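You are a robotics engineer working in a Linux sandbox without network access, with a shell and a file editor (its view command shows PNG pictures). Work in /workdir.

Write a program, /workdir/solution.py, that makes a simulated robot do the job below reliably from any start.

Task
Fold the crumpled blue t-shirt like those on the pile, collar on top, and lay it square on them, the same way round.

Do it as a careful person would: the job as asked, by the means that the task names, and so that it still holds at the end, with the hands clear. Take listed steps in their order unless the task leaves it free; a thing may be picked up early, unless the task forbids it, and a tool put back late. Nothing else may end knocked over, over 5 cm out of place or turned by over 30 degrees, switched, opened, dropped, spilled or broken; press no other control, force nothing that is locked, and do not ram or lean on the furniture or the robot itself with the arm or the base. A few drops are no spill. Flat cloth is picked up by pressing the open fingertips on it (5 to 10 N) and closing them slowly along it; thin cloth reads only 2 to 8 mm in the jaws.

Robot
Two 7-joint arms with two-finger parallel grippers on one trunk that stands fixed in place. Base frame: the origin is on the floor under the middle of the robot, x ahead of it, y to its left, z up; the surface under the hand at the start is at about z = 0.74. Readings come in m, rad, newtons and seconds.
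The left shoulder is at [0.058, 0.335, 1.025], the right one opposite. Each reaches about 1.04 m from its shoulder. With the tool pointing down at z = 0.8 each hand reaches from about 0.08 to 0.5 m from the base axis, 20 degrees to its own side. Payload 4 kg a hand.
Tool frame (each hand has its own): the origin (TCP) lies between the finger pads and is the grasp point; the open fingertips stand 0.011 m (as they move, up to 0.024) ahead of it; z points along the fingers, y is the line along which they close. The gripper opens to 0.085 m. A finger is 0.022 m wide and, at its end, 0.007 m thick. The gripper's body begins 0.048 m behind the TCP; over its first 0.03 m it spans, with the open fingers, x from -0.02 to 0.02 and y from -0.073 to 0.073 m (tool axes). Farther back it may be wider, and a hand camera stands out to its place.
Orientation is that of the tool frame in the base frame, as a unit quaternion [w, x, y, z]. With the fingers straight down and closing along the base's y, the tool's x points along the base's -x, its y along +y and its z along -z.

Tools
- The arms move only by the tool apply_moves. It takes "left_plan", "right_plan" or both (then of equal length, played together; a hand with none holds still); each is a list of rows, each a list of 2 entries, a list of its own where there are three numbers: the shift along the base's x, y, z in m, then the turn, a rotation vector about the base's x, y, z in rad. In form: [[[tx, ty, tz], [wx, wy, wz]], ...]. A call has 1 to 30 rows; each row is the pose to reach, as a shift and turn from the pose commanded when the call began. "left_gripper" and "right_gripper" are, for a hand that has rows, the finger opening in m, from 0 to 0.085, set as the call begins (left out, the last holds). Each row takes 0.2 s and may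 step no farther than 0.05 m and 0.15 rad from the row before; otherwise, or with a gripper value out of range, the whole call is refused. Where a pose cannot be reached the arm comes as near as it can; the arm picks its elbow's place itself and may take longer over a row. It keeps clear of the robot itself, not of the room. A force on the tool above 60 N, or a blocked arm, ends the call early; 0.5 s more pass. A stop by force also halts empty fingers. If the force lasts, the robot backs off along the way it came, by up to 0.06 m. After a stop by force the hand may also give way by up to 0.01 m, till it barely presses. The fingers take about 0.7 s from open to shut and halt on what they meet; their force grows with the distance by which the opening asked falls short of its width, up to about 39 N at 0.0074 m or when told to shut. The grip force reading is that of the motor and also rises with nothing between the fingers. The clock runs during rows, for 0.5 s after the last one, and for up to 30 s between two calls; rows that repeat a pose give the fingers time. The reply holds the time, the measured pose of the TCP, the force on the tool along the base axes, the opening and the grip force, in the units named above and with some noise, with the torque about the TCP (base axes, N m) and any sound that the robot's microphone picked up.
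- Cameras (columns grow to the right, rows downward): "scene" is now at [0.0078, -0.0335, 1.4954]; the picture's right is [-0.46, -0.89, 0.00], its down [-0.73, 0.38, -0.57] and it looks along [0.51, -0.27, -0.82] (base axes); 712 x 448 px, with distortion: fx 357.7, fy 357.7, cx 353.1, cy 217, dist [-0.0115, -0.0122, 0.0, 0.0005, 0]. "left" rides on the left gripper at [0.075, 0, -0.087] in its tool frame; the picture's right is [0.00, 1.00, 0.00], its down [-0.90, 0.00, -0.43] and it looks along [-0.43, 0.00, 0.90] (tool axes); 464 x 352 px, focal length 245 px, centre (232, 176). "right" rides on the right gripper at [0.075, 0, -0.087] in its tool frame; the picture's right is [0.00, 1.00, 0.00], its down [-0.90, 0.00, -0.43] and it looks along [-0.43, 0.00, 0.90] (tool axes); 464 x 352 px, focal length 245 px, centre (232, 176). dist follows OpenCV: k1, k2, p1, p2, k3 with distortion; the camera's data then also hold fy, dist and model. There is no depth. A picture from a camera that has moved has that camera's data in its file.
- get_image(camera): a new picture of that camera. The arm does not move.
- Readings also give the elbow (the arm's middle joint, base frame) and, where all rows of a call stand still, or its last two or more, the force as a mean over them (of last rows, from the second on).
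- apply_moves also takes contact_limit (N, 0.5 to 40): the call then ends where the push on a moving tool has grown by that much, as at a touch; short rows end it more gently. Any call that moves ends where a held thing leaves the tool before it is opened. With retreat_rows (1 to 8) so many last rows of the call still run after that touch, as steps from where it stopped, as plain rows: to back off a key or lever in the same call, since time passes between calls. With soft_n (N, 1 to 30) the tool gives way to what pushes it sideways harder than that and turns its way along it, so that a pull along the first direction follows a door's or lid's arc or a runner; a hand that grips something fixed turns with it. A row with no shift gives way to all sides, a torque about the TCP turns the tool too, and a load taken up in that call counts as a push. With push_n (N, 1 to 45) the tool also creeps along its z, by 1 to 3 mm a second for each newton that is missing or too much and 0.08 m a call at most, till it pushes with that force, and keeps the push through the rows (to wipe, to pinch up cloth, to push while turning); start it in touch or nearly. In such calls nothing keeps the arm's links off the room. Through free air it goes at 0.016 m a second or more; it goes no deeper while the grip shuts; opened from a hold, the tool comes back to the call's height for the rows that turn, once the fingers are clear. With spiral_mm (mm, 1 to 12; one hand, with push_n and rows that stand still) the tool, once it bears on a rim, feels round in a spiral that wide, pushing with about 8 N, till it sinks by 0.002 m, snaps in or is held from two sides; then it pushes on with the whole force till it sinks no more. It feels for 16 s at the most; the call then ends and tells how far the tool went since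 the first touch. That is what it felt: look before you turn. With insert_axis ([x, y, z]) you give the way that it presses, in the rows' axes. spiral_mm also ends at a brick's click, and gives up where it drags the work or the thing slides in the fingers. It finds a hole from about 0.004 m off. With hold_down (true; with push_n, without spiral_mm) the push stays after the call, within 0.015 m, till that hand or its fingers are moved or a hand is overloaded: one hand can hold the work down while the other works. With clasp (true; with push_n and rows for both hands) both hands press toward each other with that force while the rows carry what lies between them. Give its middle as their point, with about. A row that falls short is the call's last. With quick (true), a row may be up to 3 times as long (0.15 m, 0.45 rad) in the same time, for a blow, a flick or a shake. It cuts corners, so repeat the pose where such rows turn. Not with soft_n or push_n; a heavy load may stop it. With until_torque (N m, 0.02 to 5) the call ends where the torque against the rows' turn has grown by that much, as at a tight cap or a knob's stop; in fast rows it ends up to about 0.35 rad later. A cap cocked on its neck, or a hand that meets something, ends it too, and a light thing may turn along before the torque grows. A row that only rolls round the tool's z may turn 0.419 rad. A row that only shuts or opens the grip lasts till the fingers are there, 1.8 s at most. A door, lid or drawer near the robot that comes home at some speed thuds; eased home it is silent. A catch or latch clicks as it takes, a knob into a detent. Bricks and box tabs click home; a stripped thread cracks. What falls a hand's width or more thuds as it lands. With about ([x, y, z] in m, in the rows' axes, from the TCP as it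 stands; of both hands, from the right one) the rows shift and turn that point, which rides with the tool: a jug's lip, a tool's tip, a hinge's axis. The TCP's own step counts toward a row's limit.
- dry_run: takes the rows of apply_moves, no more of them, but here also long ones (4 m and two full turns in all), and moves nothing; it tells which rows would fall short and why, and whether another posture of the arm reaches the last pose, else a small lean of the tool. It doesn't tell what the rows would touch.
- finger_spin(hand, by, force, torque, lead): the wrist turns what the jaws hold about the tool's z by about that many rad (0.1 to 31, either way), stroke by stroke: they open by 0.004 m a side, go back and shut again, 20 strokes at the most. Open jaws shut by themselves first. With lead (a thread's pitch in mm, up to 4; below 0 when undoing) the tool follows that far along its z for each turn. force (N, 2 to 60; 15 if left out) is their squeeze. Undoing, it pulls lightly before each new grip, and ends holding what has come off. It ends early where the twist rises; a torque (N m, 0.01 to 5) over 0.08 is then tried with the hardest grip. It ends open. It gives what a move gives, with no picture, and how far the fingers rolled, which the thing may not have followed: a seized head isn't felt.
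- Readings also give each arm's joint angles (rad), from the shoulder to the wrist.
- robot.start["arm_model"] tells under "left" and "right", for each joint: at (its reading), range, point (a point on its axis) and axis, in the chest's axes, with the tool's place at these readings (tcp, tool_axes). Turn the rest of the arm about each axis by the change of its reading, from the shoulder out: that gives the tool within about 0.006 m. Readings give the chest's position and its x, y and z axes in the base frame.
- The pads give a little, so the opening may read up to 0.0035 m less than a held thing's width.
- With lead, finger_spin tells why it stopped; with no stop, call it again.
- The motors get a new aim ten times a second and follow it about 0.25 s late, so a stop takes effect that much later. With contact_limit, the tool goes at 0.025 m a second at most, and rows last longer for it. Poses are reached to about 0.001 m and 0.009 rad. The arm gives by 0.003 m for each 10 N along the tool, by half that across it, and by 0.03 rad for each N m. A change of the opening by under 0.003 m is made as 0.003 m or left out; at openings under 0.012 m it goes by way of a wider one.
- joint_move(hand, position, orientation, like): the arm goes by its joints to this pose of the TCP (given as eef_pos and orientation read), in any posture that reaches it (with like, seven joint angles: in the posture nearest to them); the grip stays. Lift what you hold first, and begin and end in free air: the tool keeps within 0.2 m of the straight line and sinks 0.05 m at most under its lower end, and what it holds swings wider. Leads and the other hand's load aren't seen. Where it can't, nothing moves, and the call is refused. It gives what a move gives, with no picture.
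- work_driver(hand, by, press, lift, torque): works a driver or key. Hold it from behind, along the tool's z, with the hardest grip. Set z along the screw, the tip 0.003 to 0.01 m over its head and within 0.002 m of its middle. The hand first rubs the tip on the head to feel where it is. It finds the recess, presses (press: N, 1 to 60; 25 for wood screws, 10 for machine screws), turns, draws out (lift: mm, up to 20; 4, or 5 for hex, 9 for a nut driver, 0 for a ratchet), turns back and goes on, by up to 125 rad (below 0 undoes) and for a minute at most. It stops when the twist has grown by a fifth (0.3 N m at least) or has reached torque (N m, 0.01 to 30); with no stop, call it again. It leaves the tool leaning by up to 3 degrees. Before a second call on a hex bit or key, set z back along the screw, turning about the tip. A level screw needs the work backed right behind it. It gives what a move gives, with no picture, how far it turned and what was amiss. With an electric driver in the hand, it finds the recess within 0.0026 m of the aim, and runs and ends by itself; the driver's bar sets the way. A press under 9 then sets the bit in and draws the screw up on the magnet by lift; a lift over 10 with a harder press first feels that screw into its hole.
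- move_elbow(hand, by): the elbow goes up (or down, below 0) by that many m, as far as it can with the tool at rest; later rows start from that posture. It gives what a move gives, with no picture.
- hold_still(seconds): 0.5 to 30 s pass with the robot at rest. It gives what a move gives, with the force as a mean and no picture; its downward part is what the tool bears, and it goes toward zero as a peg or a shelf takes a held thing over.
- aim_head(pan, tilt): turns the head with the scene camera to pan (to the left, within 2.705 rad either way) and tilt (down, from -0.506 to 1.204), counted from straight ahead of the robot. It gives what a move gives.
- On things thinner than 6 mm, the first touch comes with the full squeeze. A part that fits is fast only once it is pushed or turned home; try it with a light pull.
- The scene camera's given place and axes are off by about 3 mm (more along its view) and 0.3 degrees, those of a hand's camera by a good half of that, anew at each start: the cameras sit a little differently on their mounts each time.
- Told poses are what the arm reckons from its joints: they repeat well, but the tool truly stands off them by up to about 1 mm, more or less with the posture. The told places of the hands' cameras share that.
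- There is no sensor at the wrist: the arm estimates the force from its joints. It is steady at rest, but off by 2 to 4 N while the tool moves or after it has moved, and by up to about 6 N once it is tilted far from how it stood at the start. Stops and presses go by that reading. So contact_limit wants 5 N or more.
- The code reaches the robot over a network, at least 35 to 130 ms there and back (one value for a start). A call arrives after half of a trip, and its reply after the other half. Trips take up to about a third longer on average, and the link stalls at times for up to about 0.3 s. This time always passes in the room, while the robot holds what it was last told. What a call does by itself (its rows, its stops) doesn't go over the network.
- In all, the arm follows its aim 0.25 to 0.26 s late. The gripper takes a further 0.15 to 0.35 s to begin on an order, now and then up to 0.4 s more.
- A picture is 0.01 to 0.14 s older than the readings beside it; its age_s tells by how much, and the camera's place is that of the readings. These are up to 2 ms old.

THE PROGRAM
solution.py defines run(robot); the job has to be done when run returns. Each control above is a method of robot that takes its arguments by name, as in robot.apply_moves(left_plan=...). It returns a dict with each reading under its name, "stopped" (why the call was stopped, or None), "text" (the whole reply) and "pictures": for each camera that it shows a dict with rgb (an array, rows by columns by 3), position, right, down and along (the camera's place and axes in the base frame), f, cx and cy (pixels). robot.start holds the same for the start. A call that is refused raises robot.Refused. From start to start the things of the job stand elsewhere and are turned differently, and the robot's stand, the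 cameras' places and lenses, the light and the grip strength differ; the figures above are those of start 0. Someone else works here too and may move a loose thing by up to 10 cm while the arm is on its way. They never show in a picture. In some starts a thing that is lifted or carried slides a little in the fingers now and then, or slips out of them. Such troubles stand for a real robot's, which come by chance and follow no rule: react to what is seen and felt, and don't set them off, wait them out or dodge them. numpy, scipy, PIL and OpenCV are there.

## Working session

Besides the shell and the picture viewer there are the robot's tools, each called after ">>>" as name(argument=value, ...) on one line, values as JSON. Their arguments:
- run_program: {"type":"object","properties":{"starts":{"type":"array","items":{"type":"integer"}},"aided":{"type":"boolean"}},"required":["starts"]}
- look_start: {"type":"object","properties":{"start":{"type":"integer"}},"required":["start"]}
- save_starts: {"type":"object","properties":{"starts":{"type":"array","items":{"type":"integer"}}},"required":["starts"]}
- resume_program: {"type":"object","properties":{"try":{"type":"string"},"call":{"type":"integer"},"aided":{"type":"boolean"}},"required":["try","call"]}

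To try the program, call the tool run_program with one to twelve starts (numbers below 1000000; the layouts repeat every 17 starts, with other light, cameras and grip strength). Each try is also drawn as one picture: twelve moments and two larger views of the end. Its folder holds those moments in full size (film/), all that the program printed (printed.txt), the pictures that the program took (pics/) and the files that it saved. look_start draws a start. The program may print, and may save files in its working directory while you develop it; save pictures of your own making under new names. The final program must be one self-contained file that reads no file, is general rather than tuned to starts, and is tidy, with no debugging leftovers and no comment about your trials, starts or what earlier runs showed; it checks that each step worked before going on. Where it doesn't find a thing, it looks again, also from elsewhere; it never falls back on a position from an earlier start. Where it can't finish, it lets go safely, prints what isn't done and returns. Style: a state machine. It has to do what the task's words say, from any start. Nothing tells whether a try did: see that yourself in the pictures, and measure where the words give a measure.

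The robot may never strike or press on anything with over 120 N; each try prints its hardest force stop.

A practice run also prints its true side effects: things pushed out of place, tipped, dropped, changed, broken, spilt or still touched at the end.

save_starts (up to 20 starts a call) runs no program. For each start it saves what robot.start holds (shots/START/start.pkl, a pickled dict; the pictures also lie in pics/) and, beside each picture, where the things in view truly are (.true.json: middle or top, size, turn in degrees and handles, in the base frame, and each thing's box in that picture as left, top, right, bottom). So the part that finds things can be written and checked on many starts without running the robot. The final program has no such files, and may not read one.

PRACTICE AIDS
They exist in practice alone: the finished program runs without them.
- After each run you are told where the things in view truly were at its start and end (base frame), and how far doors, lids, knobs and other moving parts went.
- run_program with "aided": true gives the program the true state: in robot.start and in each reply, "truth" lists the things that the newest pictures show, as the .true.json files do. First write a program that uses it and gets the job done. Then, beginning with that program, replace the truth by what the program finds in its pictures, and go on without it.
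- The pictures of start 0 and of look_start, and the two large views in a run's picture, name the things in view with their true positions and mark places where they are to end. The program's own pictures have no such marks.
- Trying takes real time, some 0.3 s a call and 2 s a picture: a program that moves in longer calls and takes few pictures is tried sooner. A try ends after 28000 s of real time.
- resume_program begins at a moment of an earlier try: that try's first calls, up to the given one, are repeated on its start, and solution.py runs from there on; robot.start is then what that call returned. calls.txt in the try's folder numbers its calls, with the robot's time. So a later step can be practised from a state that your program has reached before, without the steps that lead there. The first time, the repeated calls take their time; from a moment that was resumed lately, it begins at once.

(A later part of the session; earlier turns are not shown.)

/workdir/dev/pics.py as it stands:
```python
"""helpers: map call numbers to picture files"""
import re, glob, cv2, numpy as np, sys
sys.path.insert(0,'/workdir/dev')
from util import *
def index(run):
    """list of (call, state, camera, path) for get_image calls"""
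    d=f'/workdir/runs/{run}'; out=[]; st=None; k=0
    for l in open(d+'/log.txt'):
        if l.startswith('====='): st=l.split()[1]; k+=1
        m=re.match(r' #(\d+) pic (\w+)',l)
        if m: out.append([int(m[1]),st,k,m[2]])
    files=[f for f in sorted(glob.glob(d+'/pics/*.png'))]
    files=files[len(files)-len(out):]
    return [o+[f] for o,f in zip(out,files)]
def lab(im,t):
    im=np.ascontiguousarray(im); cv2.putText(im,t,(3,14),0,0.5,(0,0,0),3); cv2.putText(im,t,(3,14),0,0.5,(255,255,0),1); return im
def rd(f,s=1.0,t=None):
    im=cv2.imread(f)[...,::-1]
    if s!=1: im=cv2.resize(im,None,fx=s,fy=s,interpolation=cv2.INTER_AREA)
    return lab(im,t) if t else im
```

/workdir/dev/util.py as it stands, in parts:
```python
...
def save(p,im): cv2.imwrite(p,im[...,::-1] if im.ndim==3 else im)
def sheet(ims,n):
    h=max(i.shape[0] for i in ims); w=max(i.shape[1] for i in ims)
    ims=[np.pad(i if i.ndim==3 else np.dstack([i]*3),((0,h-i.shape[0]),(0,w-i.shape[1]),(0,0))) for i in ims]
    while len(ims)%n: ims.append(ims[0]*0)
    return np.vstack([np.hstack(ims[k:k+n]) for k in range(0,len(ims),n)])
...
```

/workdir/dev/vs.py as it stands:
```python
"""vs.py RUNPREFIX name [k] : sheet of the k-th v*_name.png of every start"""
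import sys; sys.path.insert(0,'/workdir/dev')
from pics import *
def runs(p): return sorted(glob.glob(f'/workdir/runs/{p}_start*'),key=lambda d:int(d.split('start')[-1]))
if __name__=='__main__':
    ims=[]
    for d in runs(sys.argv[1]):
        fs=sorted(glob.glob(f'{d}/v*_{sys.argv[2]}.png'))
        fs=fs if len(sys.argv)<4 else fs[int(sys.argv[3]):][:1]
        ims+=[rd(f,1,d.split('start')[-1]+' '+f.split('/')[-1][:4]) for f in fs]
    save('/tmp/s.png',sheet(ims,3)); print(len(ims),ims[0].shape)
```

View /tmp/s1.png

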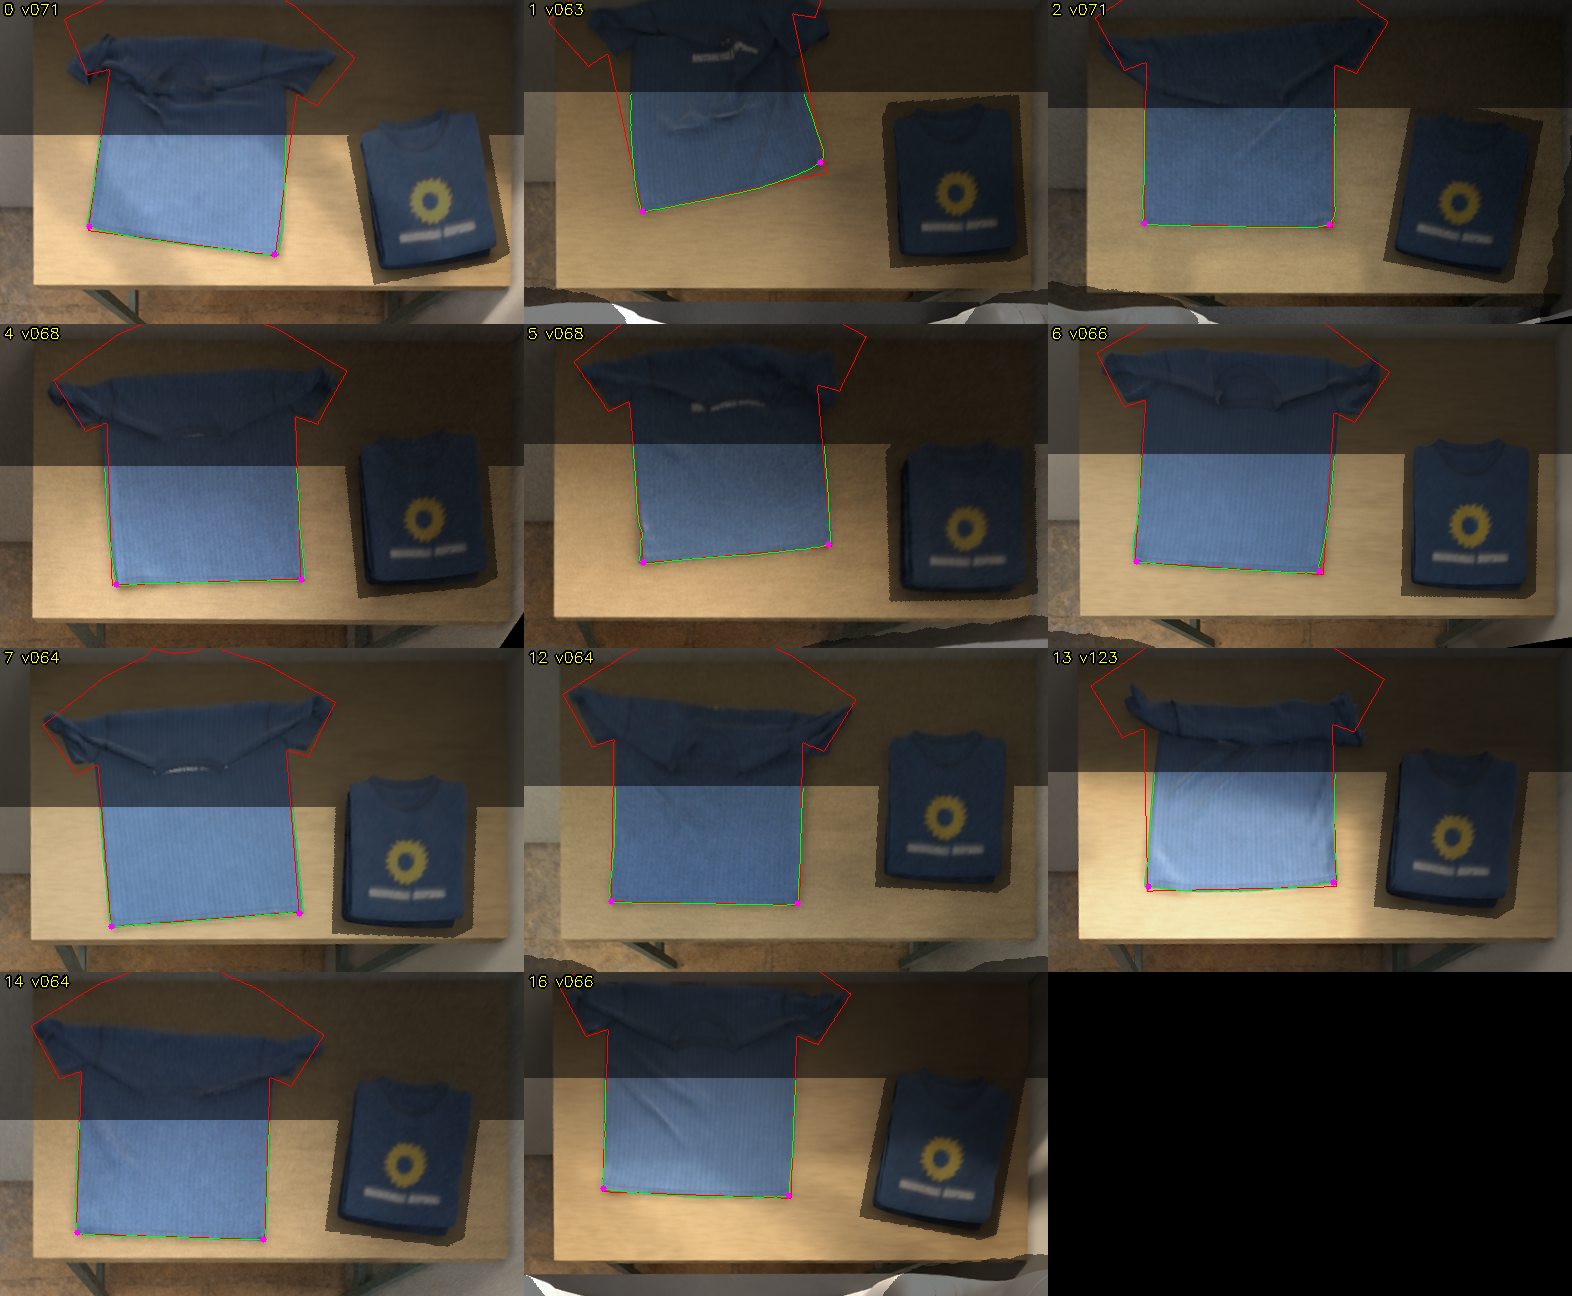

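View /tmp/s.png

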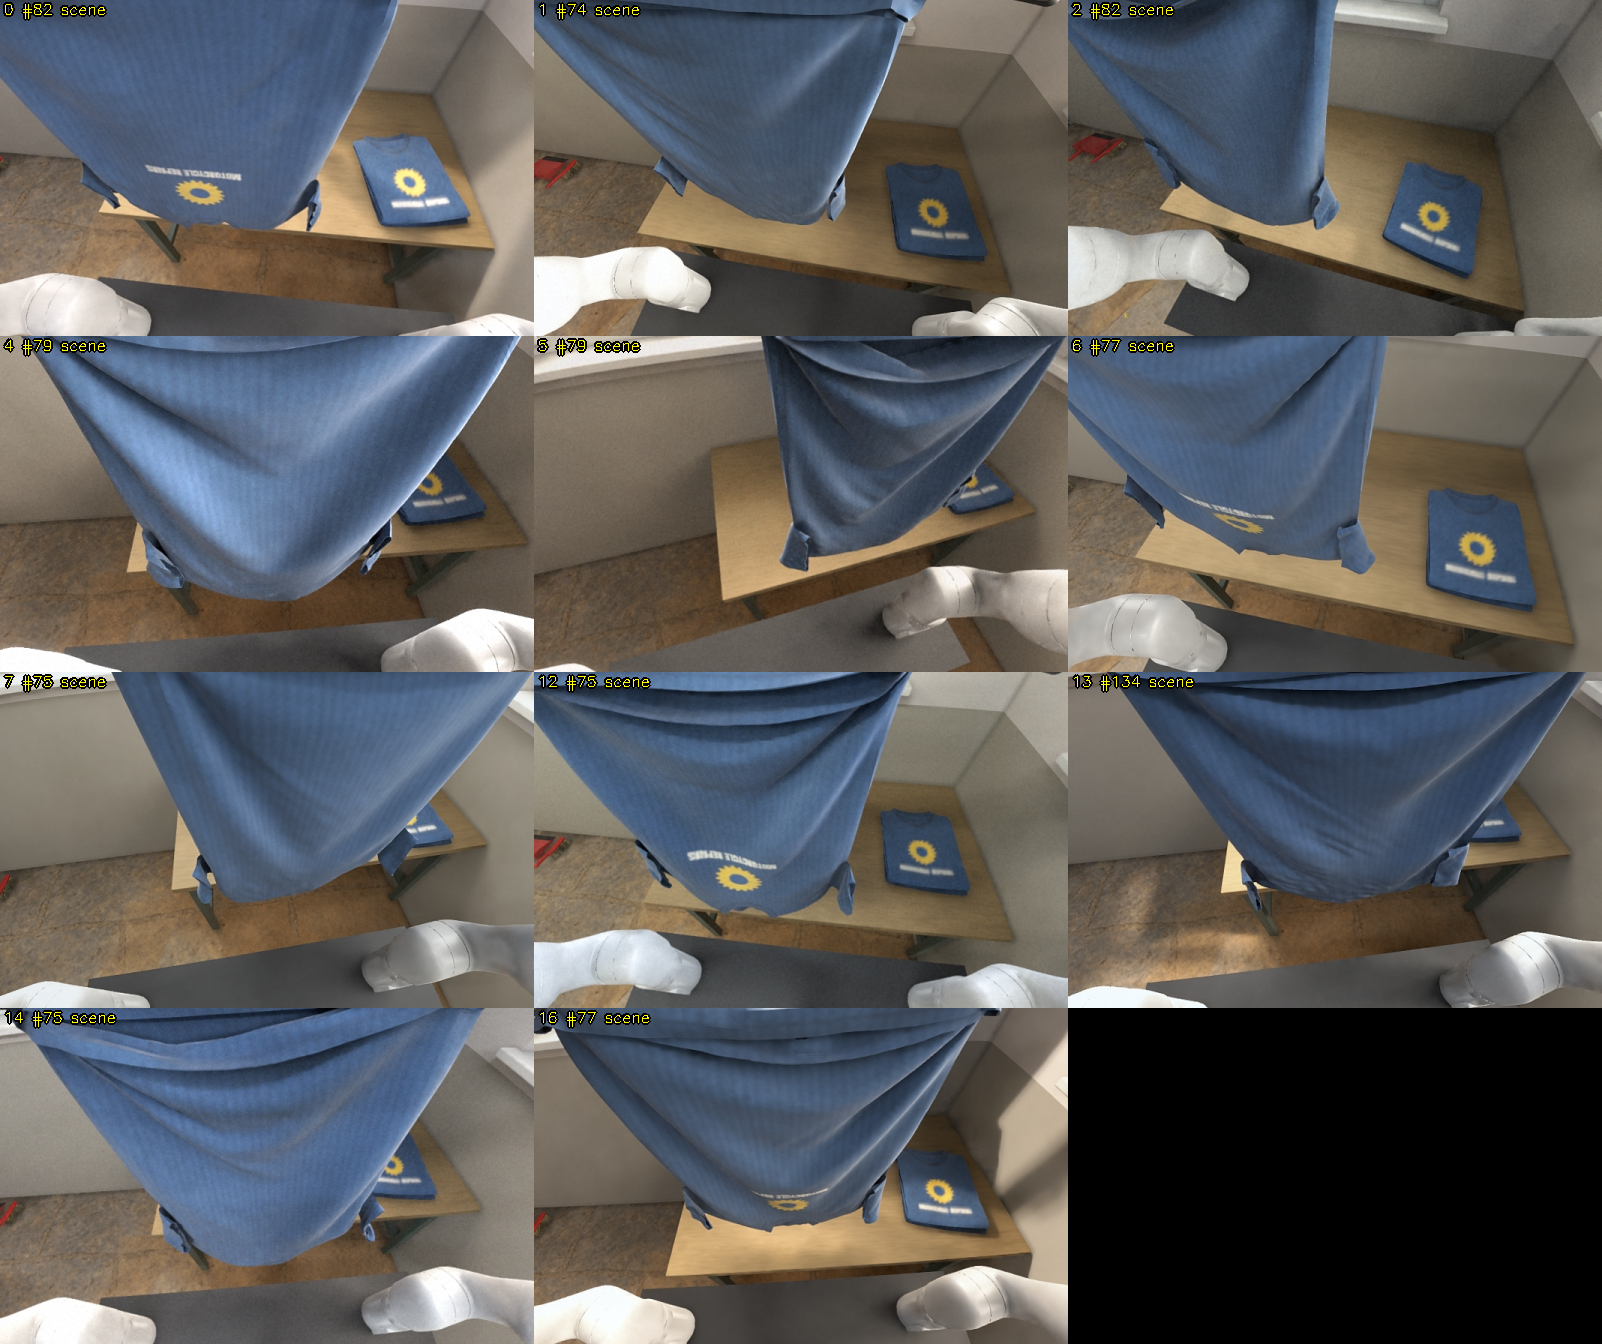

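```bash
cd /workdir && python dev/vs.py 010 tips 0 && cp /tmp/s.png /tmp/s1.png && python - <<'E'
import sys; sys.path.insert(0,'/workdir/dev')
from pics import *
ims=[]
for s in (0,6):
    I=[x for x in index(f'010_start{s}') if x[3]=='scene' and x[1] in('fold_sides','fold_sleeves')]
    print([x[0] for x in I])
    if s==6: ims+=[rd(x[4],0.75,f'{s} #{x[0]} {x[1]}') for x in I]
save('/tmp/s.png',sheet(ims,3))
E
```

```text
10 (324, 524, 3)
[96, 100, 107, 111, 117, 121, 128, 131, 136, 139]
[91, 95, 102, 106, 112, 116, 123, 126, 131, 134]
```

View /tmp/s1.png

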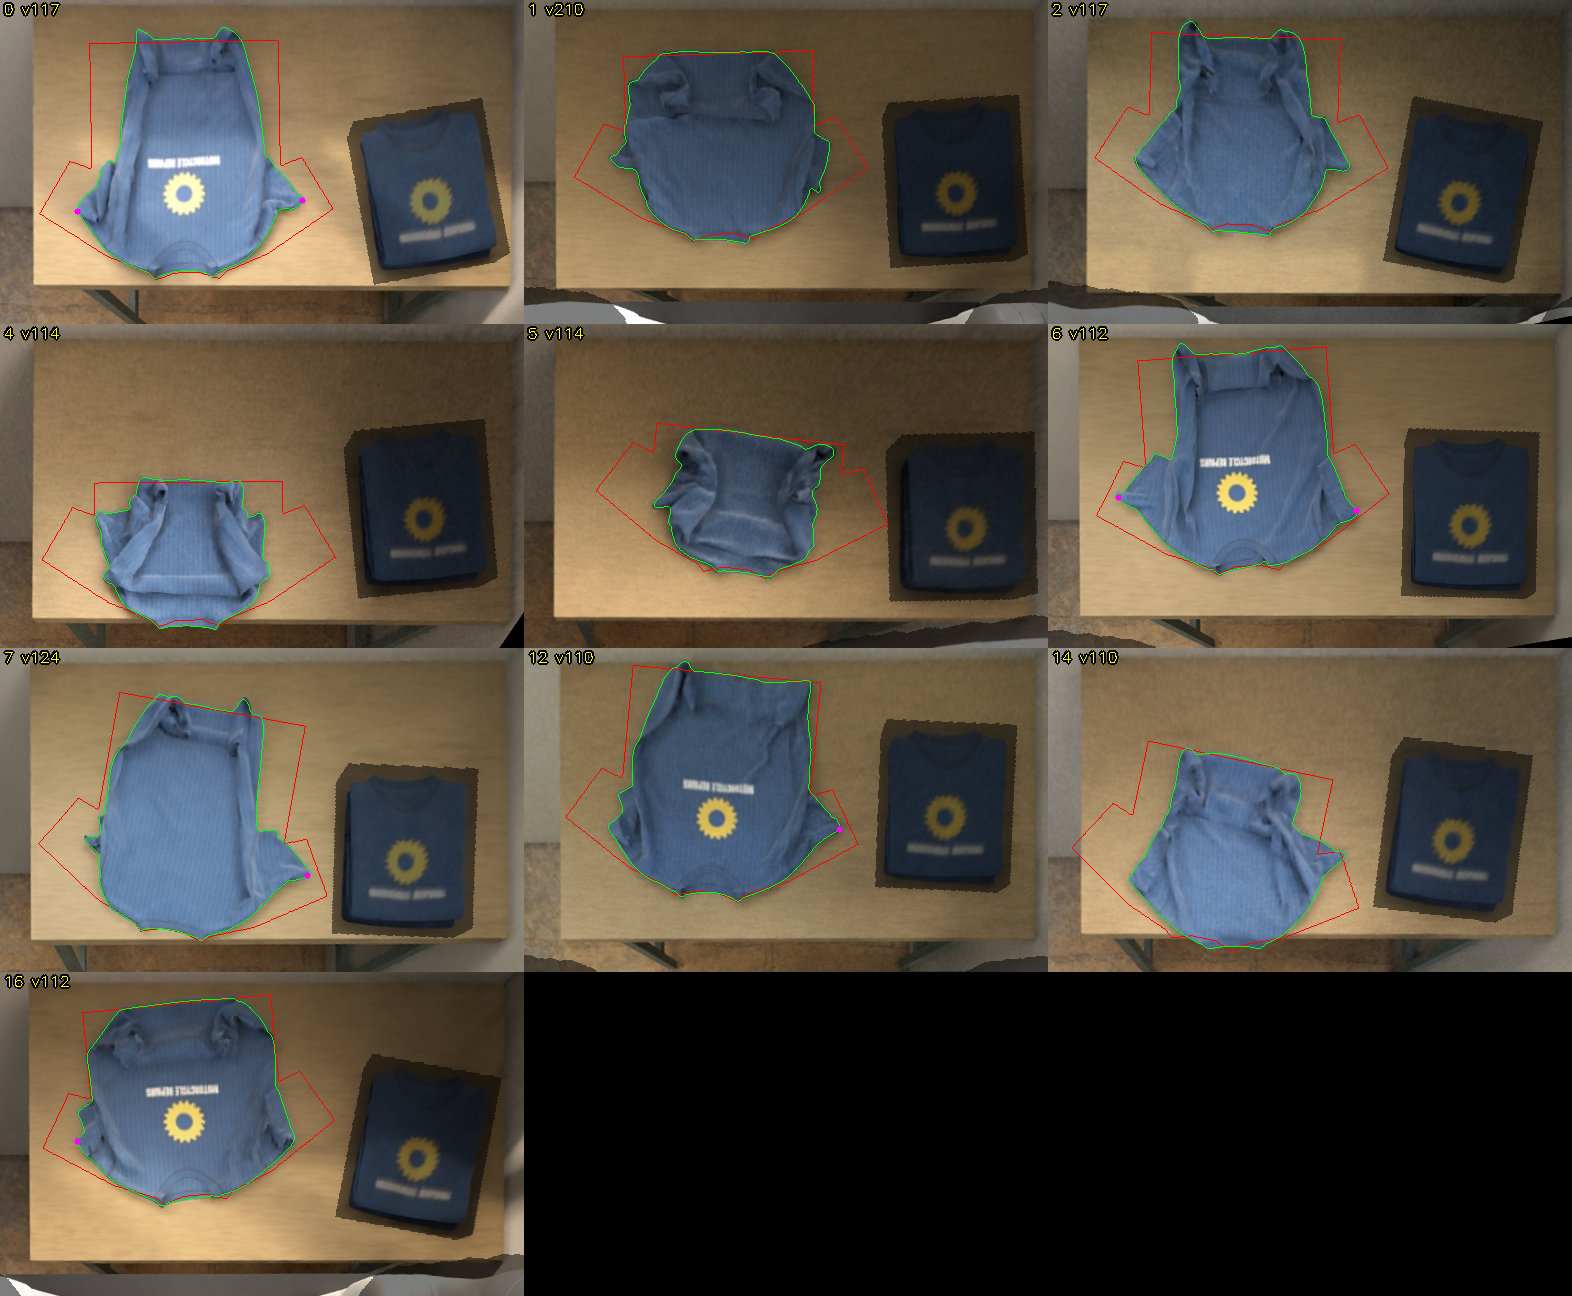

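View /tmp/s.png

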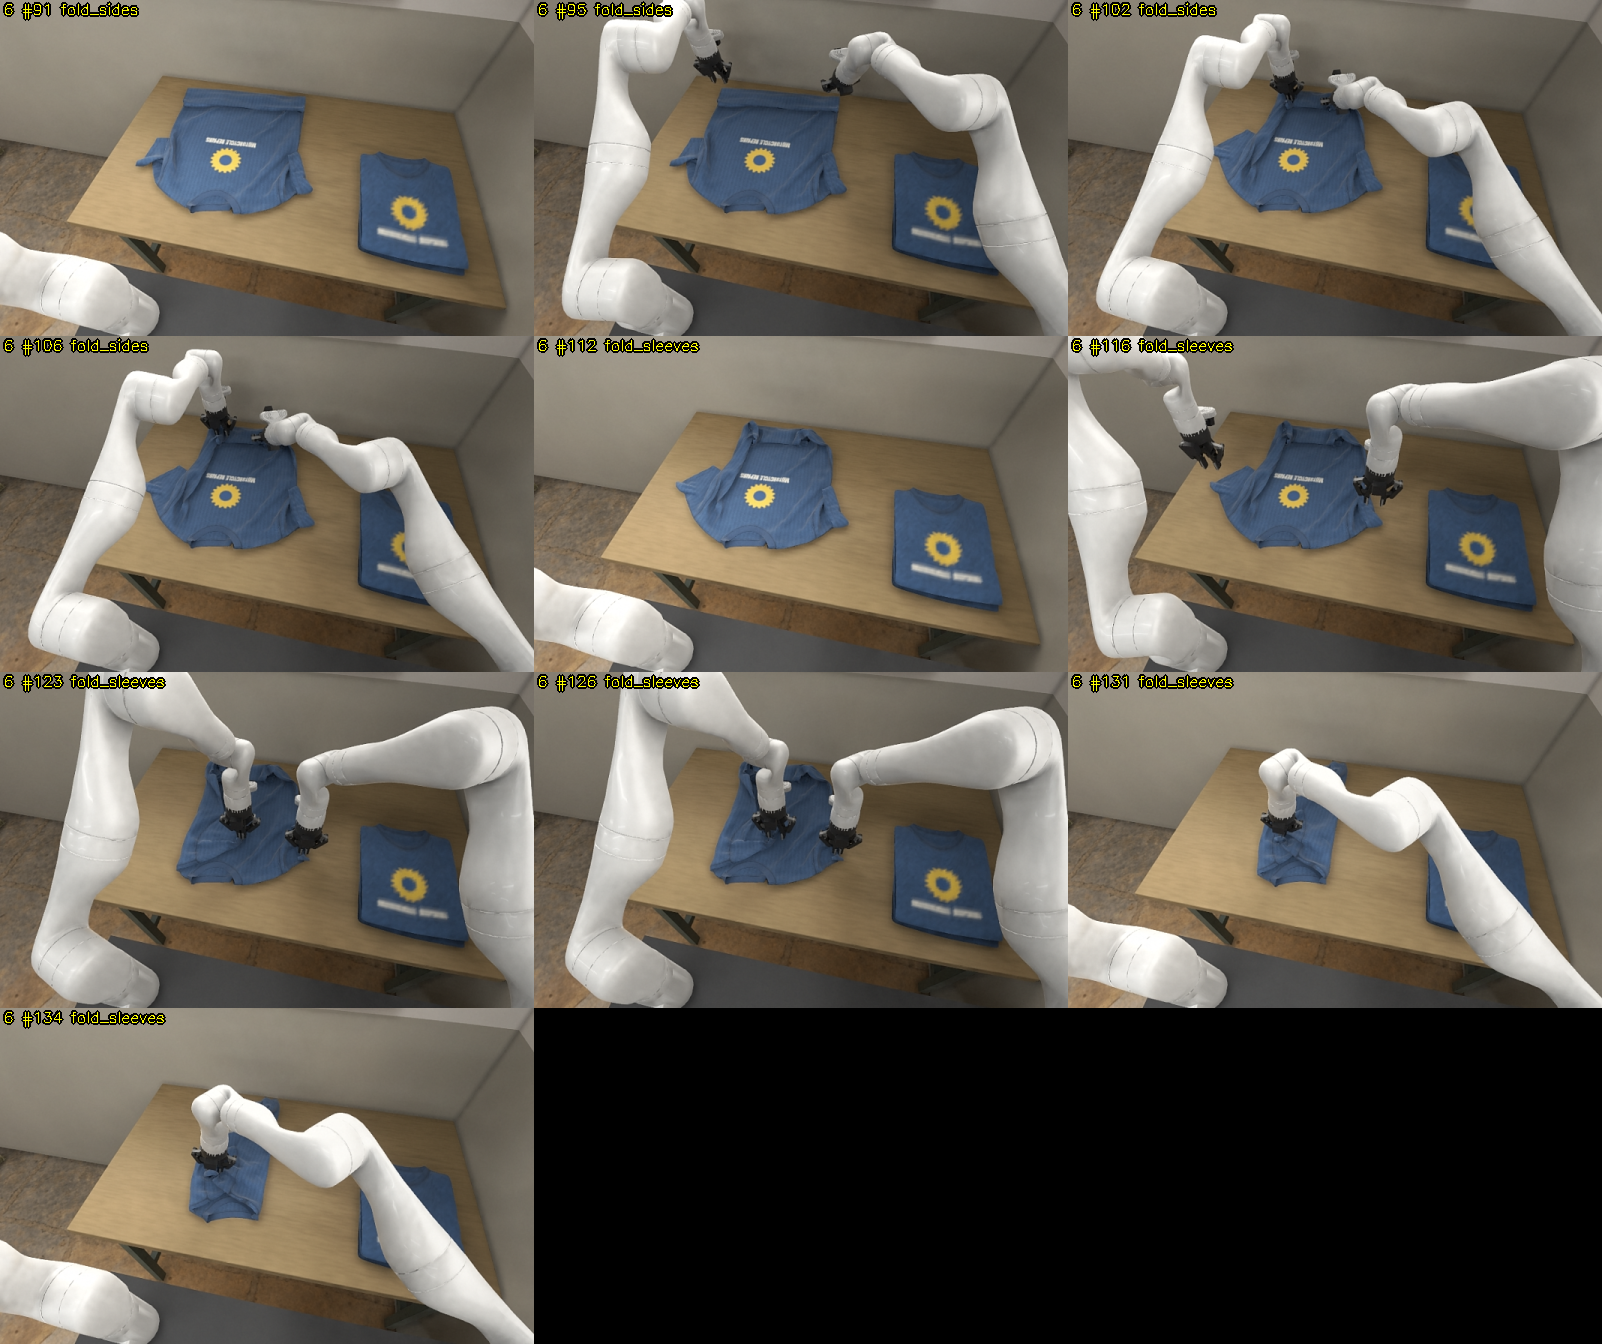

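```bash
cd /workdir && python - <<'E'
import sys; sys.path.insert(0,'/workdir/dev')
from pics import *
ims=[]
for s,ks in ((0,None),(6,None)):
    I=[x for x in index(f'010_start{s}') if x[3]=='scene' and x[1] in('fold_hem','turn_over','check')]
    I=I[-10:]
    I=[I[k] for k in (0,2,4,6,7,9)]
    ims+=[lab(cv2.resize(rd(x[4])[60:400,130:660],None,fx=1,fy=1),f'{s} #{x[0]} {x[1]}') for x in I]
save('/tmp/s.png',sheet(ims,3))
E
```

```text
(no output)
```

View /tmp/s.png

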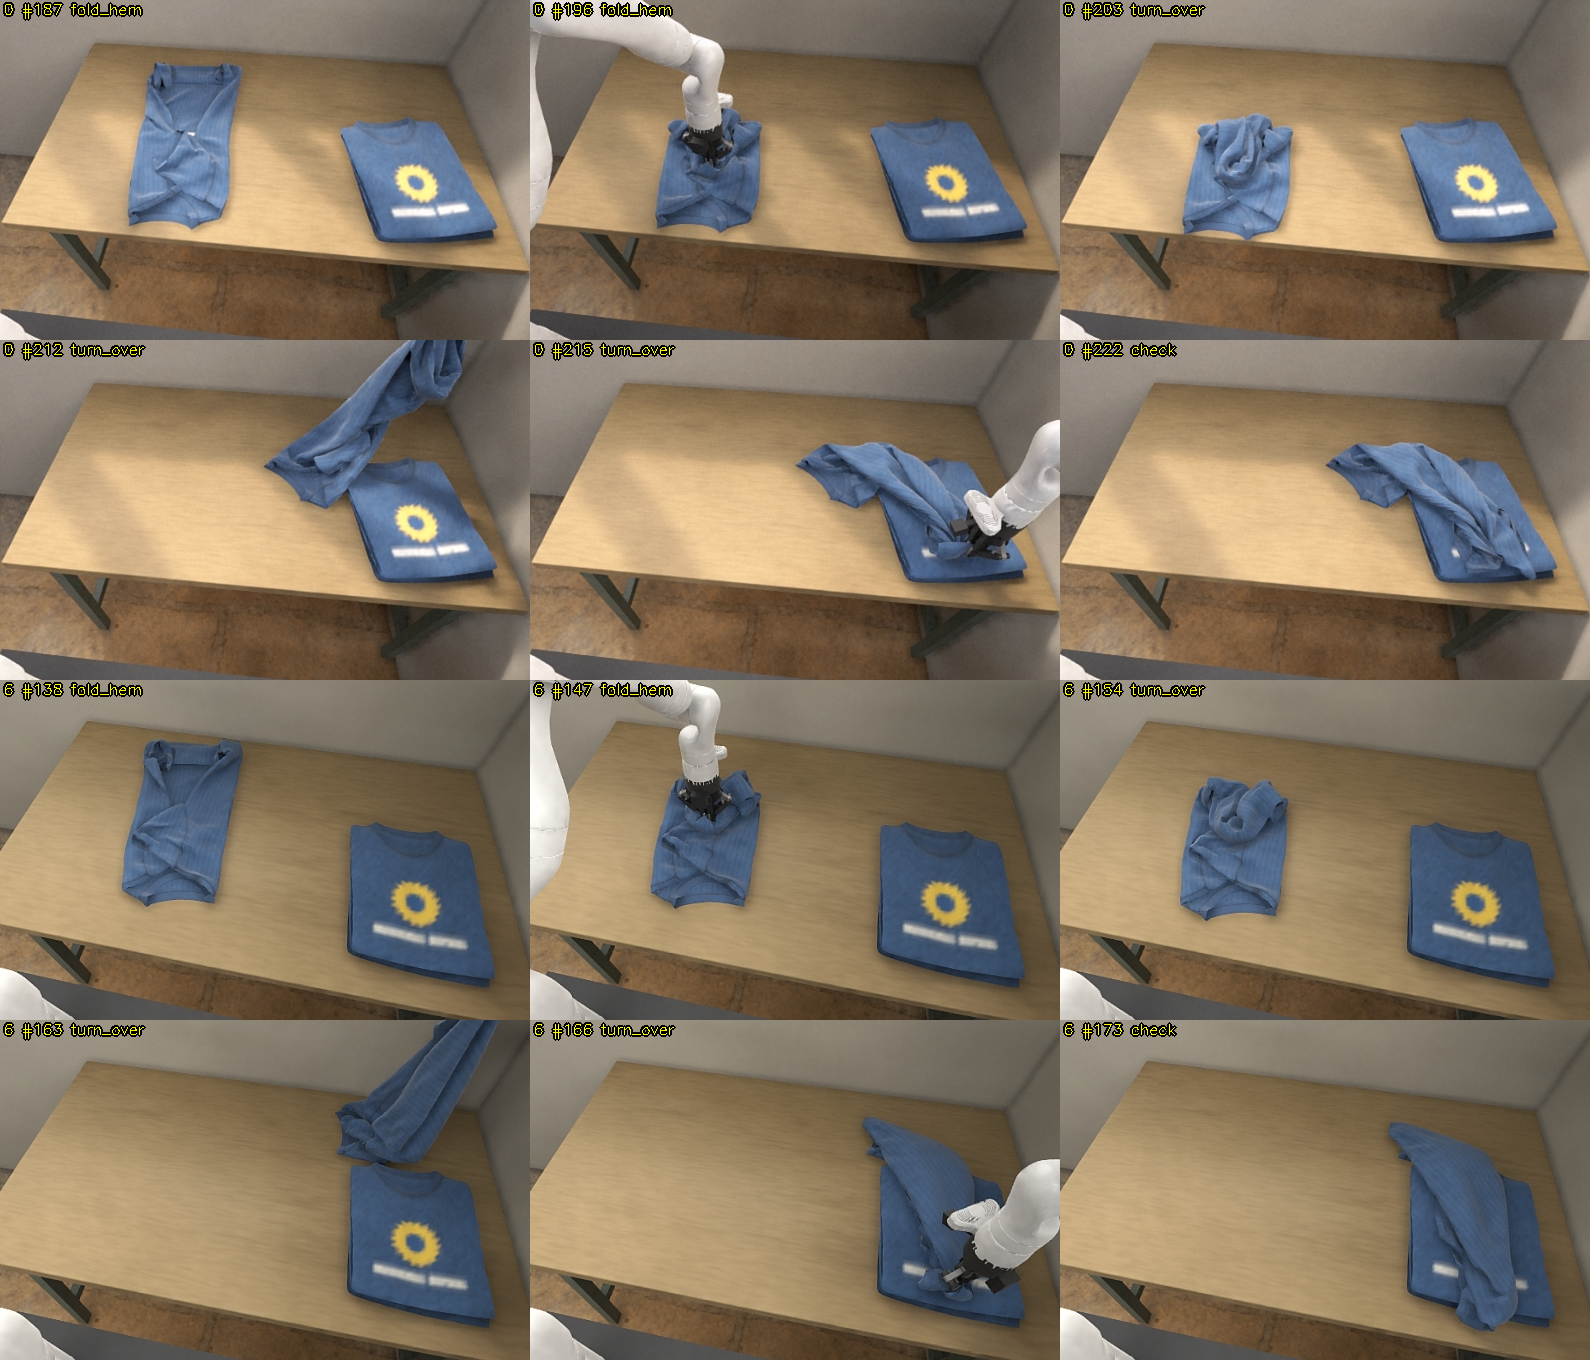

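```bash
cd /workdir && python - <<'E'
import sys; sys.path.insert(0,'/workdir/dev')
from pics import *
ims=[]
for s,ks in ((12,None),):
    I=[x for x in index(f'010_start{s}') if x[3]=='scene' and x[1] in('fold_hem','turn_over','check')]
    I=[I[k] for k in (0,2,4,6,7,9)]
    ims+=[lab(cv2.resize(rd(x[4])[60:400,130:660],None,fx=1,fy=1),f'{s} #{x[0]} {x[1]}') for x in I]
save('/tmp/s.png',sheet(ims,3))
E
sed -n '/===== fold_hem/,$p' runs/010_start12/log.txt | grep -v " pic " | cut -c1-220 | head -50; sed -n '/===== turn_over/,$p' runs/010_start6/log.txt | grep -v " pic " | cut -c1-220 | head -12
```

```text
===== fold_hem call 125.0 wall 2505.219
INSPECT strip <[1.028 0.12 ] 174.7 [-0.138  0.138  0.121]> -> <[1.016 0.064] 167.9 [-0.133  0.221  0.131]> out 0.0298 in 0.0383 size [0.3543, 0.555]
 #127 apply_moves l9,r9 real 3 t=189.5 | [0.907 0.267 0.104] F[-0.3, -1.2, 2.1] w0.0496 e0.33 | [0.852 0.011 0.104] F[1.9, -0.3, 2.9] w0.0503 e-0.20 
 #131 apply_moves l3,r3 real 8 t=191.0 | [0.905 0.267 0.011] F[0.1, -2.5, 4.4] w0.0503 e0.33 | [0.849 0.008 0.012] F[0.0, -2.1, 1.9] w0.0507 e-0.19 
 #132 apply_moves l2,r2 real 12 t=191.9 | [0.905 0.267 0.01 ] F[-1.9, -2.7, 6.7] w0.0503 e0.33 | [0.85  0.009 0.011] F[-0.5, -1.8, 4.5] w0.0511 e-0.19 
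 #133 apply_moves l1,r1 real 65 t=197.5 | [0.907 0.265 0.012] F[-1.9, -2.1, 8.7] w0.0044 e0.32 | [0.852 0.013 0.014] F[0.1, -1.0, 10.2] w0.0063 e-0.19 
 #136 apply_moves l12,r12 real 42 t=200.8 | [0.583 0.339 0.02 ] F[3.2, -4.8, 3.4] w0.0041 e0.34 | [0.527 0.074 0.019] F[3.1, 0.4, 1.8] w0.0048 e-0.12 
 #140 apply_moves l1,r1 real 32 t=202.9 | [0.583 0.339 0.021] F[0.5, -2.9, 1.5] w0.0348 e0.34 | [0.526 0.073 0.017] F[1.4, -2.2, 0.6] w0.0344 e-0.12 
 #144 apply_moves l5,r5 real 20 t=204.8 | [0.543 0.346 0.146] F[0.6, -1.7, -0.6] w0.0352 e0.34 | [0.49  0.086 0.148] F[2.1, -1.9, 0.5] w0.0348 e-0.14 
 #145 joint_move  real 5 t=207.3 | [0.558 0.329 0.62 ] F[0.4, -0.6, -2.5] w0.0352 e0.34 | [0.489 0.086 0.147] F[1.6, -1.5, 0.5] w0.0348 e-0.14 
 #146 joint_move  real 3 t=210.5 | [0.559 0.329 0.619] F[0.7, -1.0, -1.3] w0.0352 e0.34 | [ 0.559 -0.329  0.619] F[-0.6, -0.7, -0.9] w0.0348 e-0.34 
===== turn_over call 146.0 wall 2717.527
INSPECT packet <[1.016 0.064] 167.9 [-0.133  0.221  0.32 ]> -> <[1.016 0.177] 181.1 [-0.125  0.236  0.342]> out 0.032 in 0.0217 size [0.3615, 0.3435]
 #148 apply_moves l9,r9 real 3 t=213.2 | [0.635 0.366 0.093] F[0.8, -2.7, 0.2] w0.0599 e0.33 | [0.639 0.086 0.096] F[2.1, -2.3, 1.0] w0.0607 e-0.16 
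 #152 apply_moves l3,r3 real 10 t=214.8 | [0.634 0.365 0.011] F[0.9, -3.1, 0.7] w0.0599 e0.33 | [0.641 0.083 0.012] F[2.1, -1.0, 1.8] w0.0607 e-0.14 
 #153 apply_moves l2,r2 real 12 t=215.7 | [0.634 0.366 0.006] F[1.5, -1.5, 1.8] w0.0599 e0.33 | [0.641 0.083 0.009] F[1.8, -2.1, 2.6] w0.0611 e-0.14 
 #154 apply_moves l1,r1 real 52 t=219.0 | [0.635 0.365 0.006] F[-1.0, -1.6, 7.8] w0.0067 e0.33 | [0.643 0.085 0.014] F[2.1, -0.9, 8.2] w0.0092 e-0.14 
 #157 apply_moves l30,r30 real 97 t=225.9 | [ 0.773 -0.272  0.412] F[2.9, -3.7, -3.3] w0.0059 e0.12 | [ 0.761 -0.553  0.399] F[1.0, 0.9, 0.6] w0.0081 e-0.39 
 #160 apply_moves l22,r22 real 81 t=231.2 | [ 0.43  -0.256  0.052] F[1.3, -1.7, 5.9] w0.0059 e0.01 | [ 0.417 -0.537  0.053] F[3.1, -1.8, 9.5] w0.0081 e-0.44 
 #164 apply_moves l1,r1 real 50 t=234.5 | [ 0.43  -0.256  0.054] F[-0.6, -2.2, 0.6] w0.0599 e0.01 | [ 0.417 -0.537  0.055] F[2.2, -0.8, 0.3] w0.0599 e-0.44 
 #168 apply_moves l5,r5 real 20 t=236.2 | [ 0.385 -0.252  0.162] F[-0.2, -2.1, -1.7] w0.0599 e0.04 | [ 0.372 -0.535  0.161] F[0.3, -1.5, -1.3] w0.0599 e-0.40 
 #169 joint_move  real 12 t=244.2 | [0.558 0.329 0.619] F[-0.4, -2.3, -1.9] w0.0599 e0.34 | [ 0.372 -0.535  0.161] F[0.7, -1.6, -0.9] w0.0599 e-0.40 
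 #170 joint_move  real 7 t=251.3 | [0.558 0.329 0.619] F[0.6, -1.0, -0.5] w0.0599 e0.34 | [ 0.558 -0.328  0.619] F[2.4, -1.3, 0.1] w0.0599 e-0.33 
===== check call 170.0 wall 3086.4028
 #172 apply_moves r4 real 2 t=253.5 | [0.558 0.329 0.619] F[0.2, -1.1, -0.2] w0.0599 e0.34 | [ 0.436 -0.397  0.351] F[0.2, -1.8, -1.2] w0.0851 e-0.33 
 #173 hold_still  real 1 t=254.6 | [0.559 0.329 0.619] F[0.2, -1.0, 0.0] w0.0599 e0.34 | [ 0.436 -0.397  0.351] F[0.2, -1.9, -1.5] w0.0851 e-0.33 
 #175 joint_move  real 2 t=257.5 | [0.559 0.329 0.619] F[0.2, -1.0, -0.2] w0.0599 e0.34 | [ 0.558 -0.328  0.619] F[2.1, -0.4, -0.4] w0.0851 e-0.34 
END wall 3094.2652
===== turn_over call 153.0 wall 3074.8366
INSPECT packet <[1.046 0.22 ] 183.3 [-0.074  0.173  0.319]> -> <[1.01 0.28] 189.4 [-0.082  0.156  0.279]> out 0.014 in 0.0296 size [0.2384, 0.4073]
 #155 apply_moves r10 real 2 t=234.3 | [0.558 0.329 0.62 ] F[2.2, -2.2, 0.2] w0.0356 e0.34 | [0.694 0.267 0.102] F[1.4, 0.6, 1.1] w0.0599 e-0.09 
 #158 apply_moves r3 real 14 t=236.6 | [0.558 0.328 0.62 ] F[2.4, -2.1, 0.0] w0.0356 e0.34 | [0.695 0.263 0.015] F[0.4, -1.7, 1.1] w0.0599 e-0.08 
 #159 apply_moves r2 real 10 t=237.6 | [0.558 0.328 0.62 ] F[2.5, -2.1, 0.0] w0.0356 e0.34 | [0.697 0.265 0.012] F[0.0, -2.5, 1.9] w0.0599 e-0.08 
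 #160 apply_moves r1 real 67 t=243.2 | [0.558 0.328 0.62 ] F[2.5, -2.2, 0.0] w0.0356 e0.34 | [0.701 0.271 0.012] F[1.0, 0.3, 8.9] w0.0059 e-0.08 
 #162 apply_moves r30 real 71 t=250.2 | [0.558 0.328 0.62 ] F[4.1, -2.7, 1.6] w0.0356 e0.34 | [ 0.76  -0.322  0.462] F[0.4, -0.4, -1.3] w0.0049 e-0.35 
 #165 apply_moves r21 real 61 t=255.5 | [0.558 0.328 0.62 ] F[3.5, -2.4, 1.2] w0.0356 e0.34 | [ 0.352 -0.31   0.056] F[3.6, -0.3, 14.1] w0.0049 e-0.34 
 #168 apply_moves r1 real 31 t=258.6 | [0.558 0.328 0.62 ] F[3.5, -3.1, 0.6] w0.0356 e0.34 | [ 0.353 -0.309  0.059] F[1.1, 1.5, 0.4] w0.0605 e-0.34 
 #171 apply_moves r5 real 22 t=261.3 | [0.558 0.328 0.62 ] F[3.6, -2.3, 2.1] w0.0356 e0.34 | [ 0.305 -0.309  0.16 ] F[-0.9, 0.5, 1.6] w0.0605 e-0.34 
 #172 joint_move  real 3 t=265.1 | [0.558 0.328 0.62 ] F[4.0, -1.5, 1.8] w0.0356 e0.34 | [ 0.558 -0.328  0.62 ] F[2.6, -1.0, 0.9] w0.0605 e-0.33 
===== check call 172.0 wall 3380.5078
```

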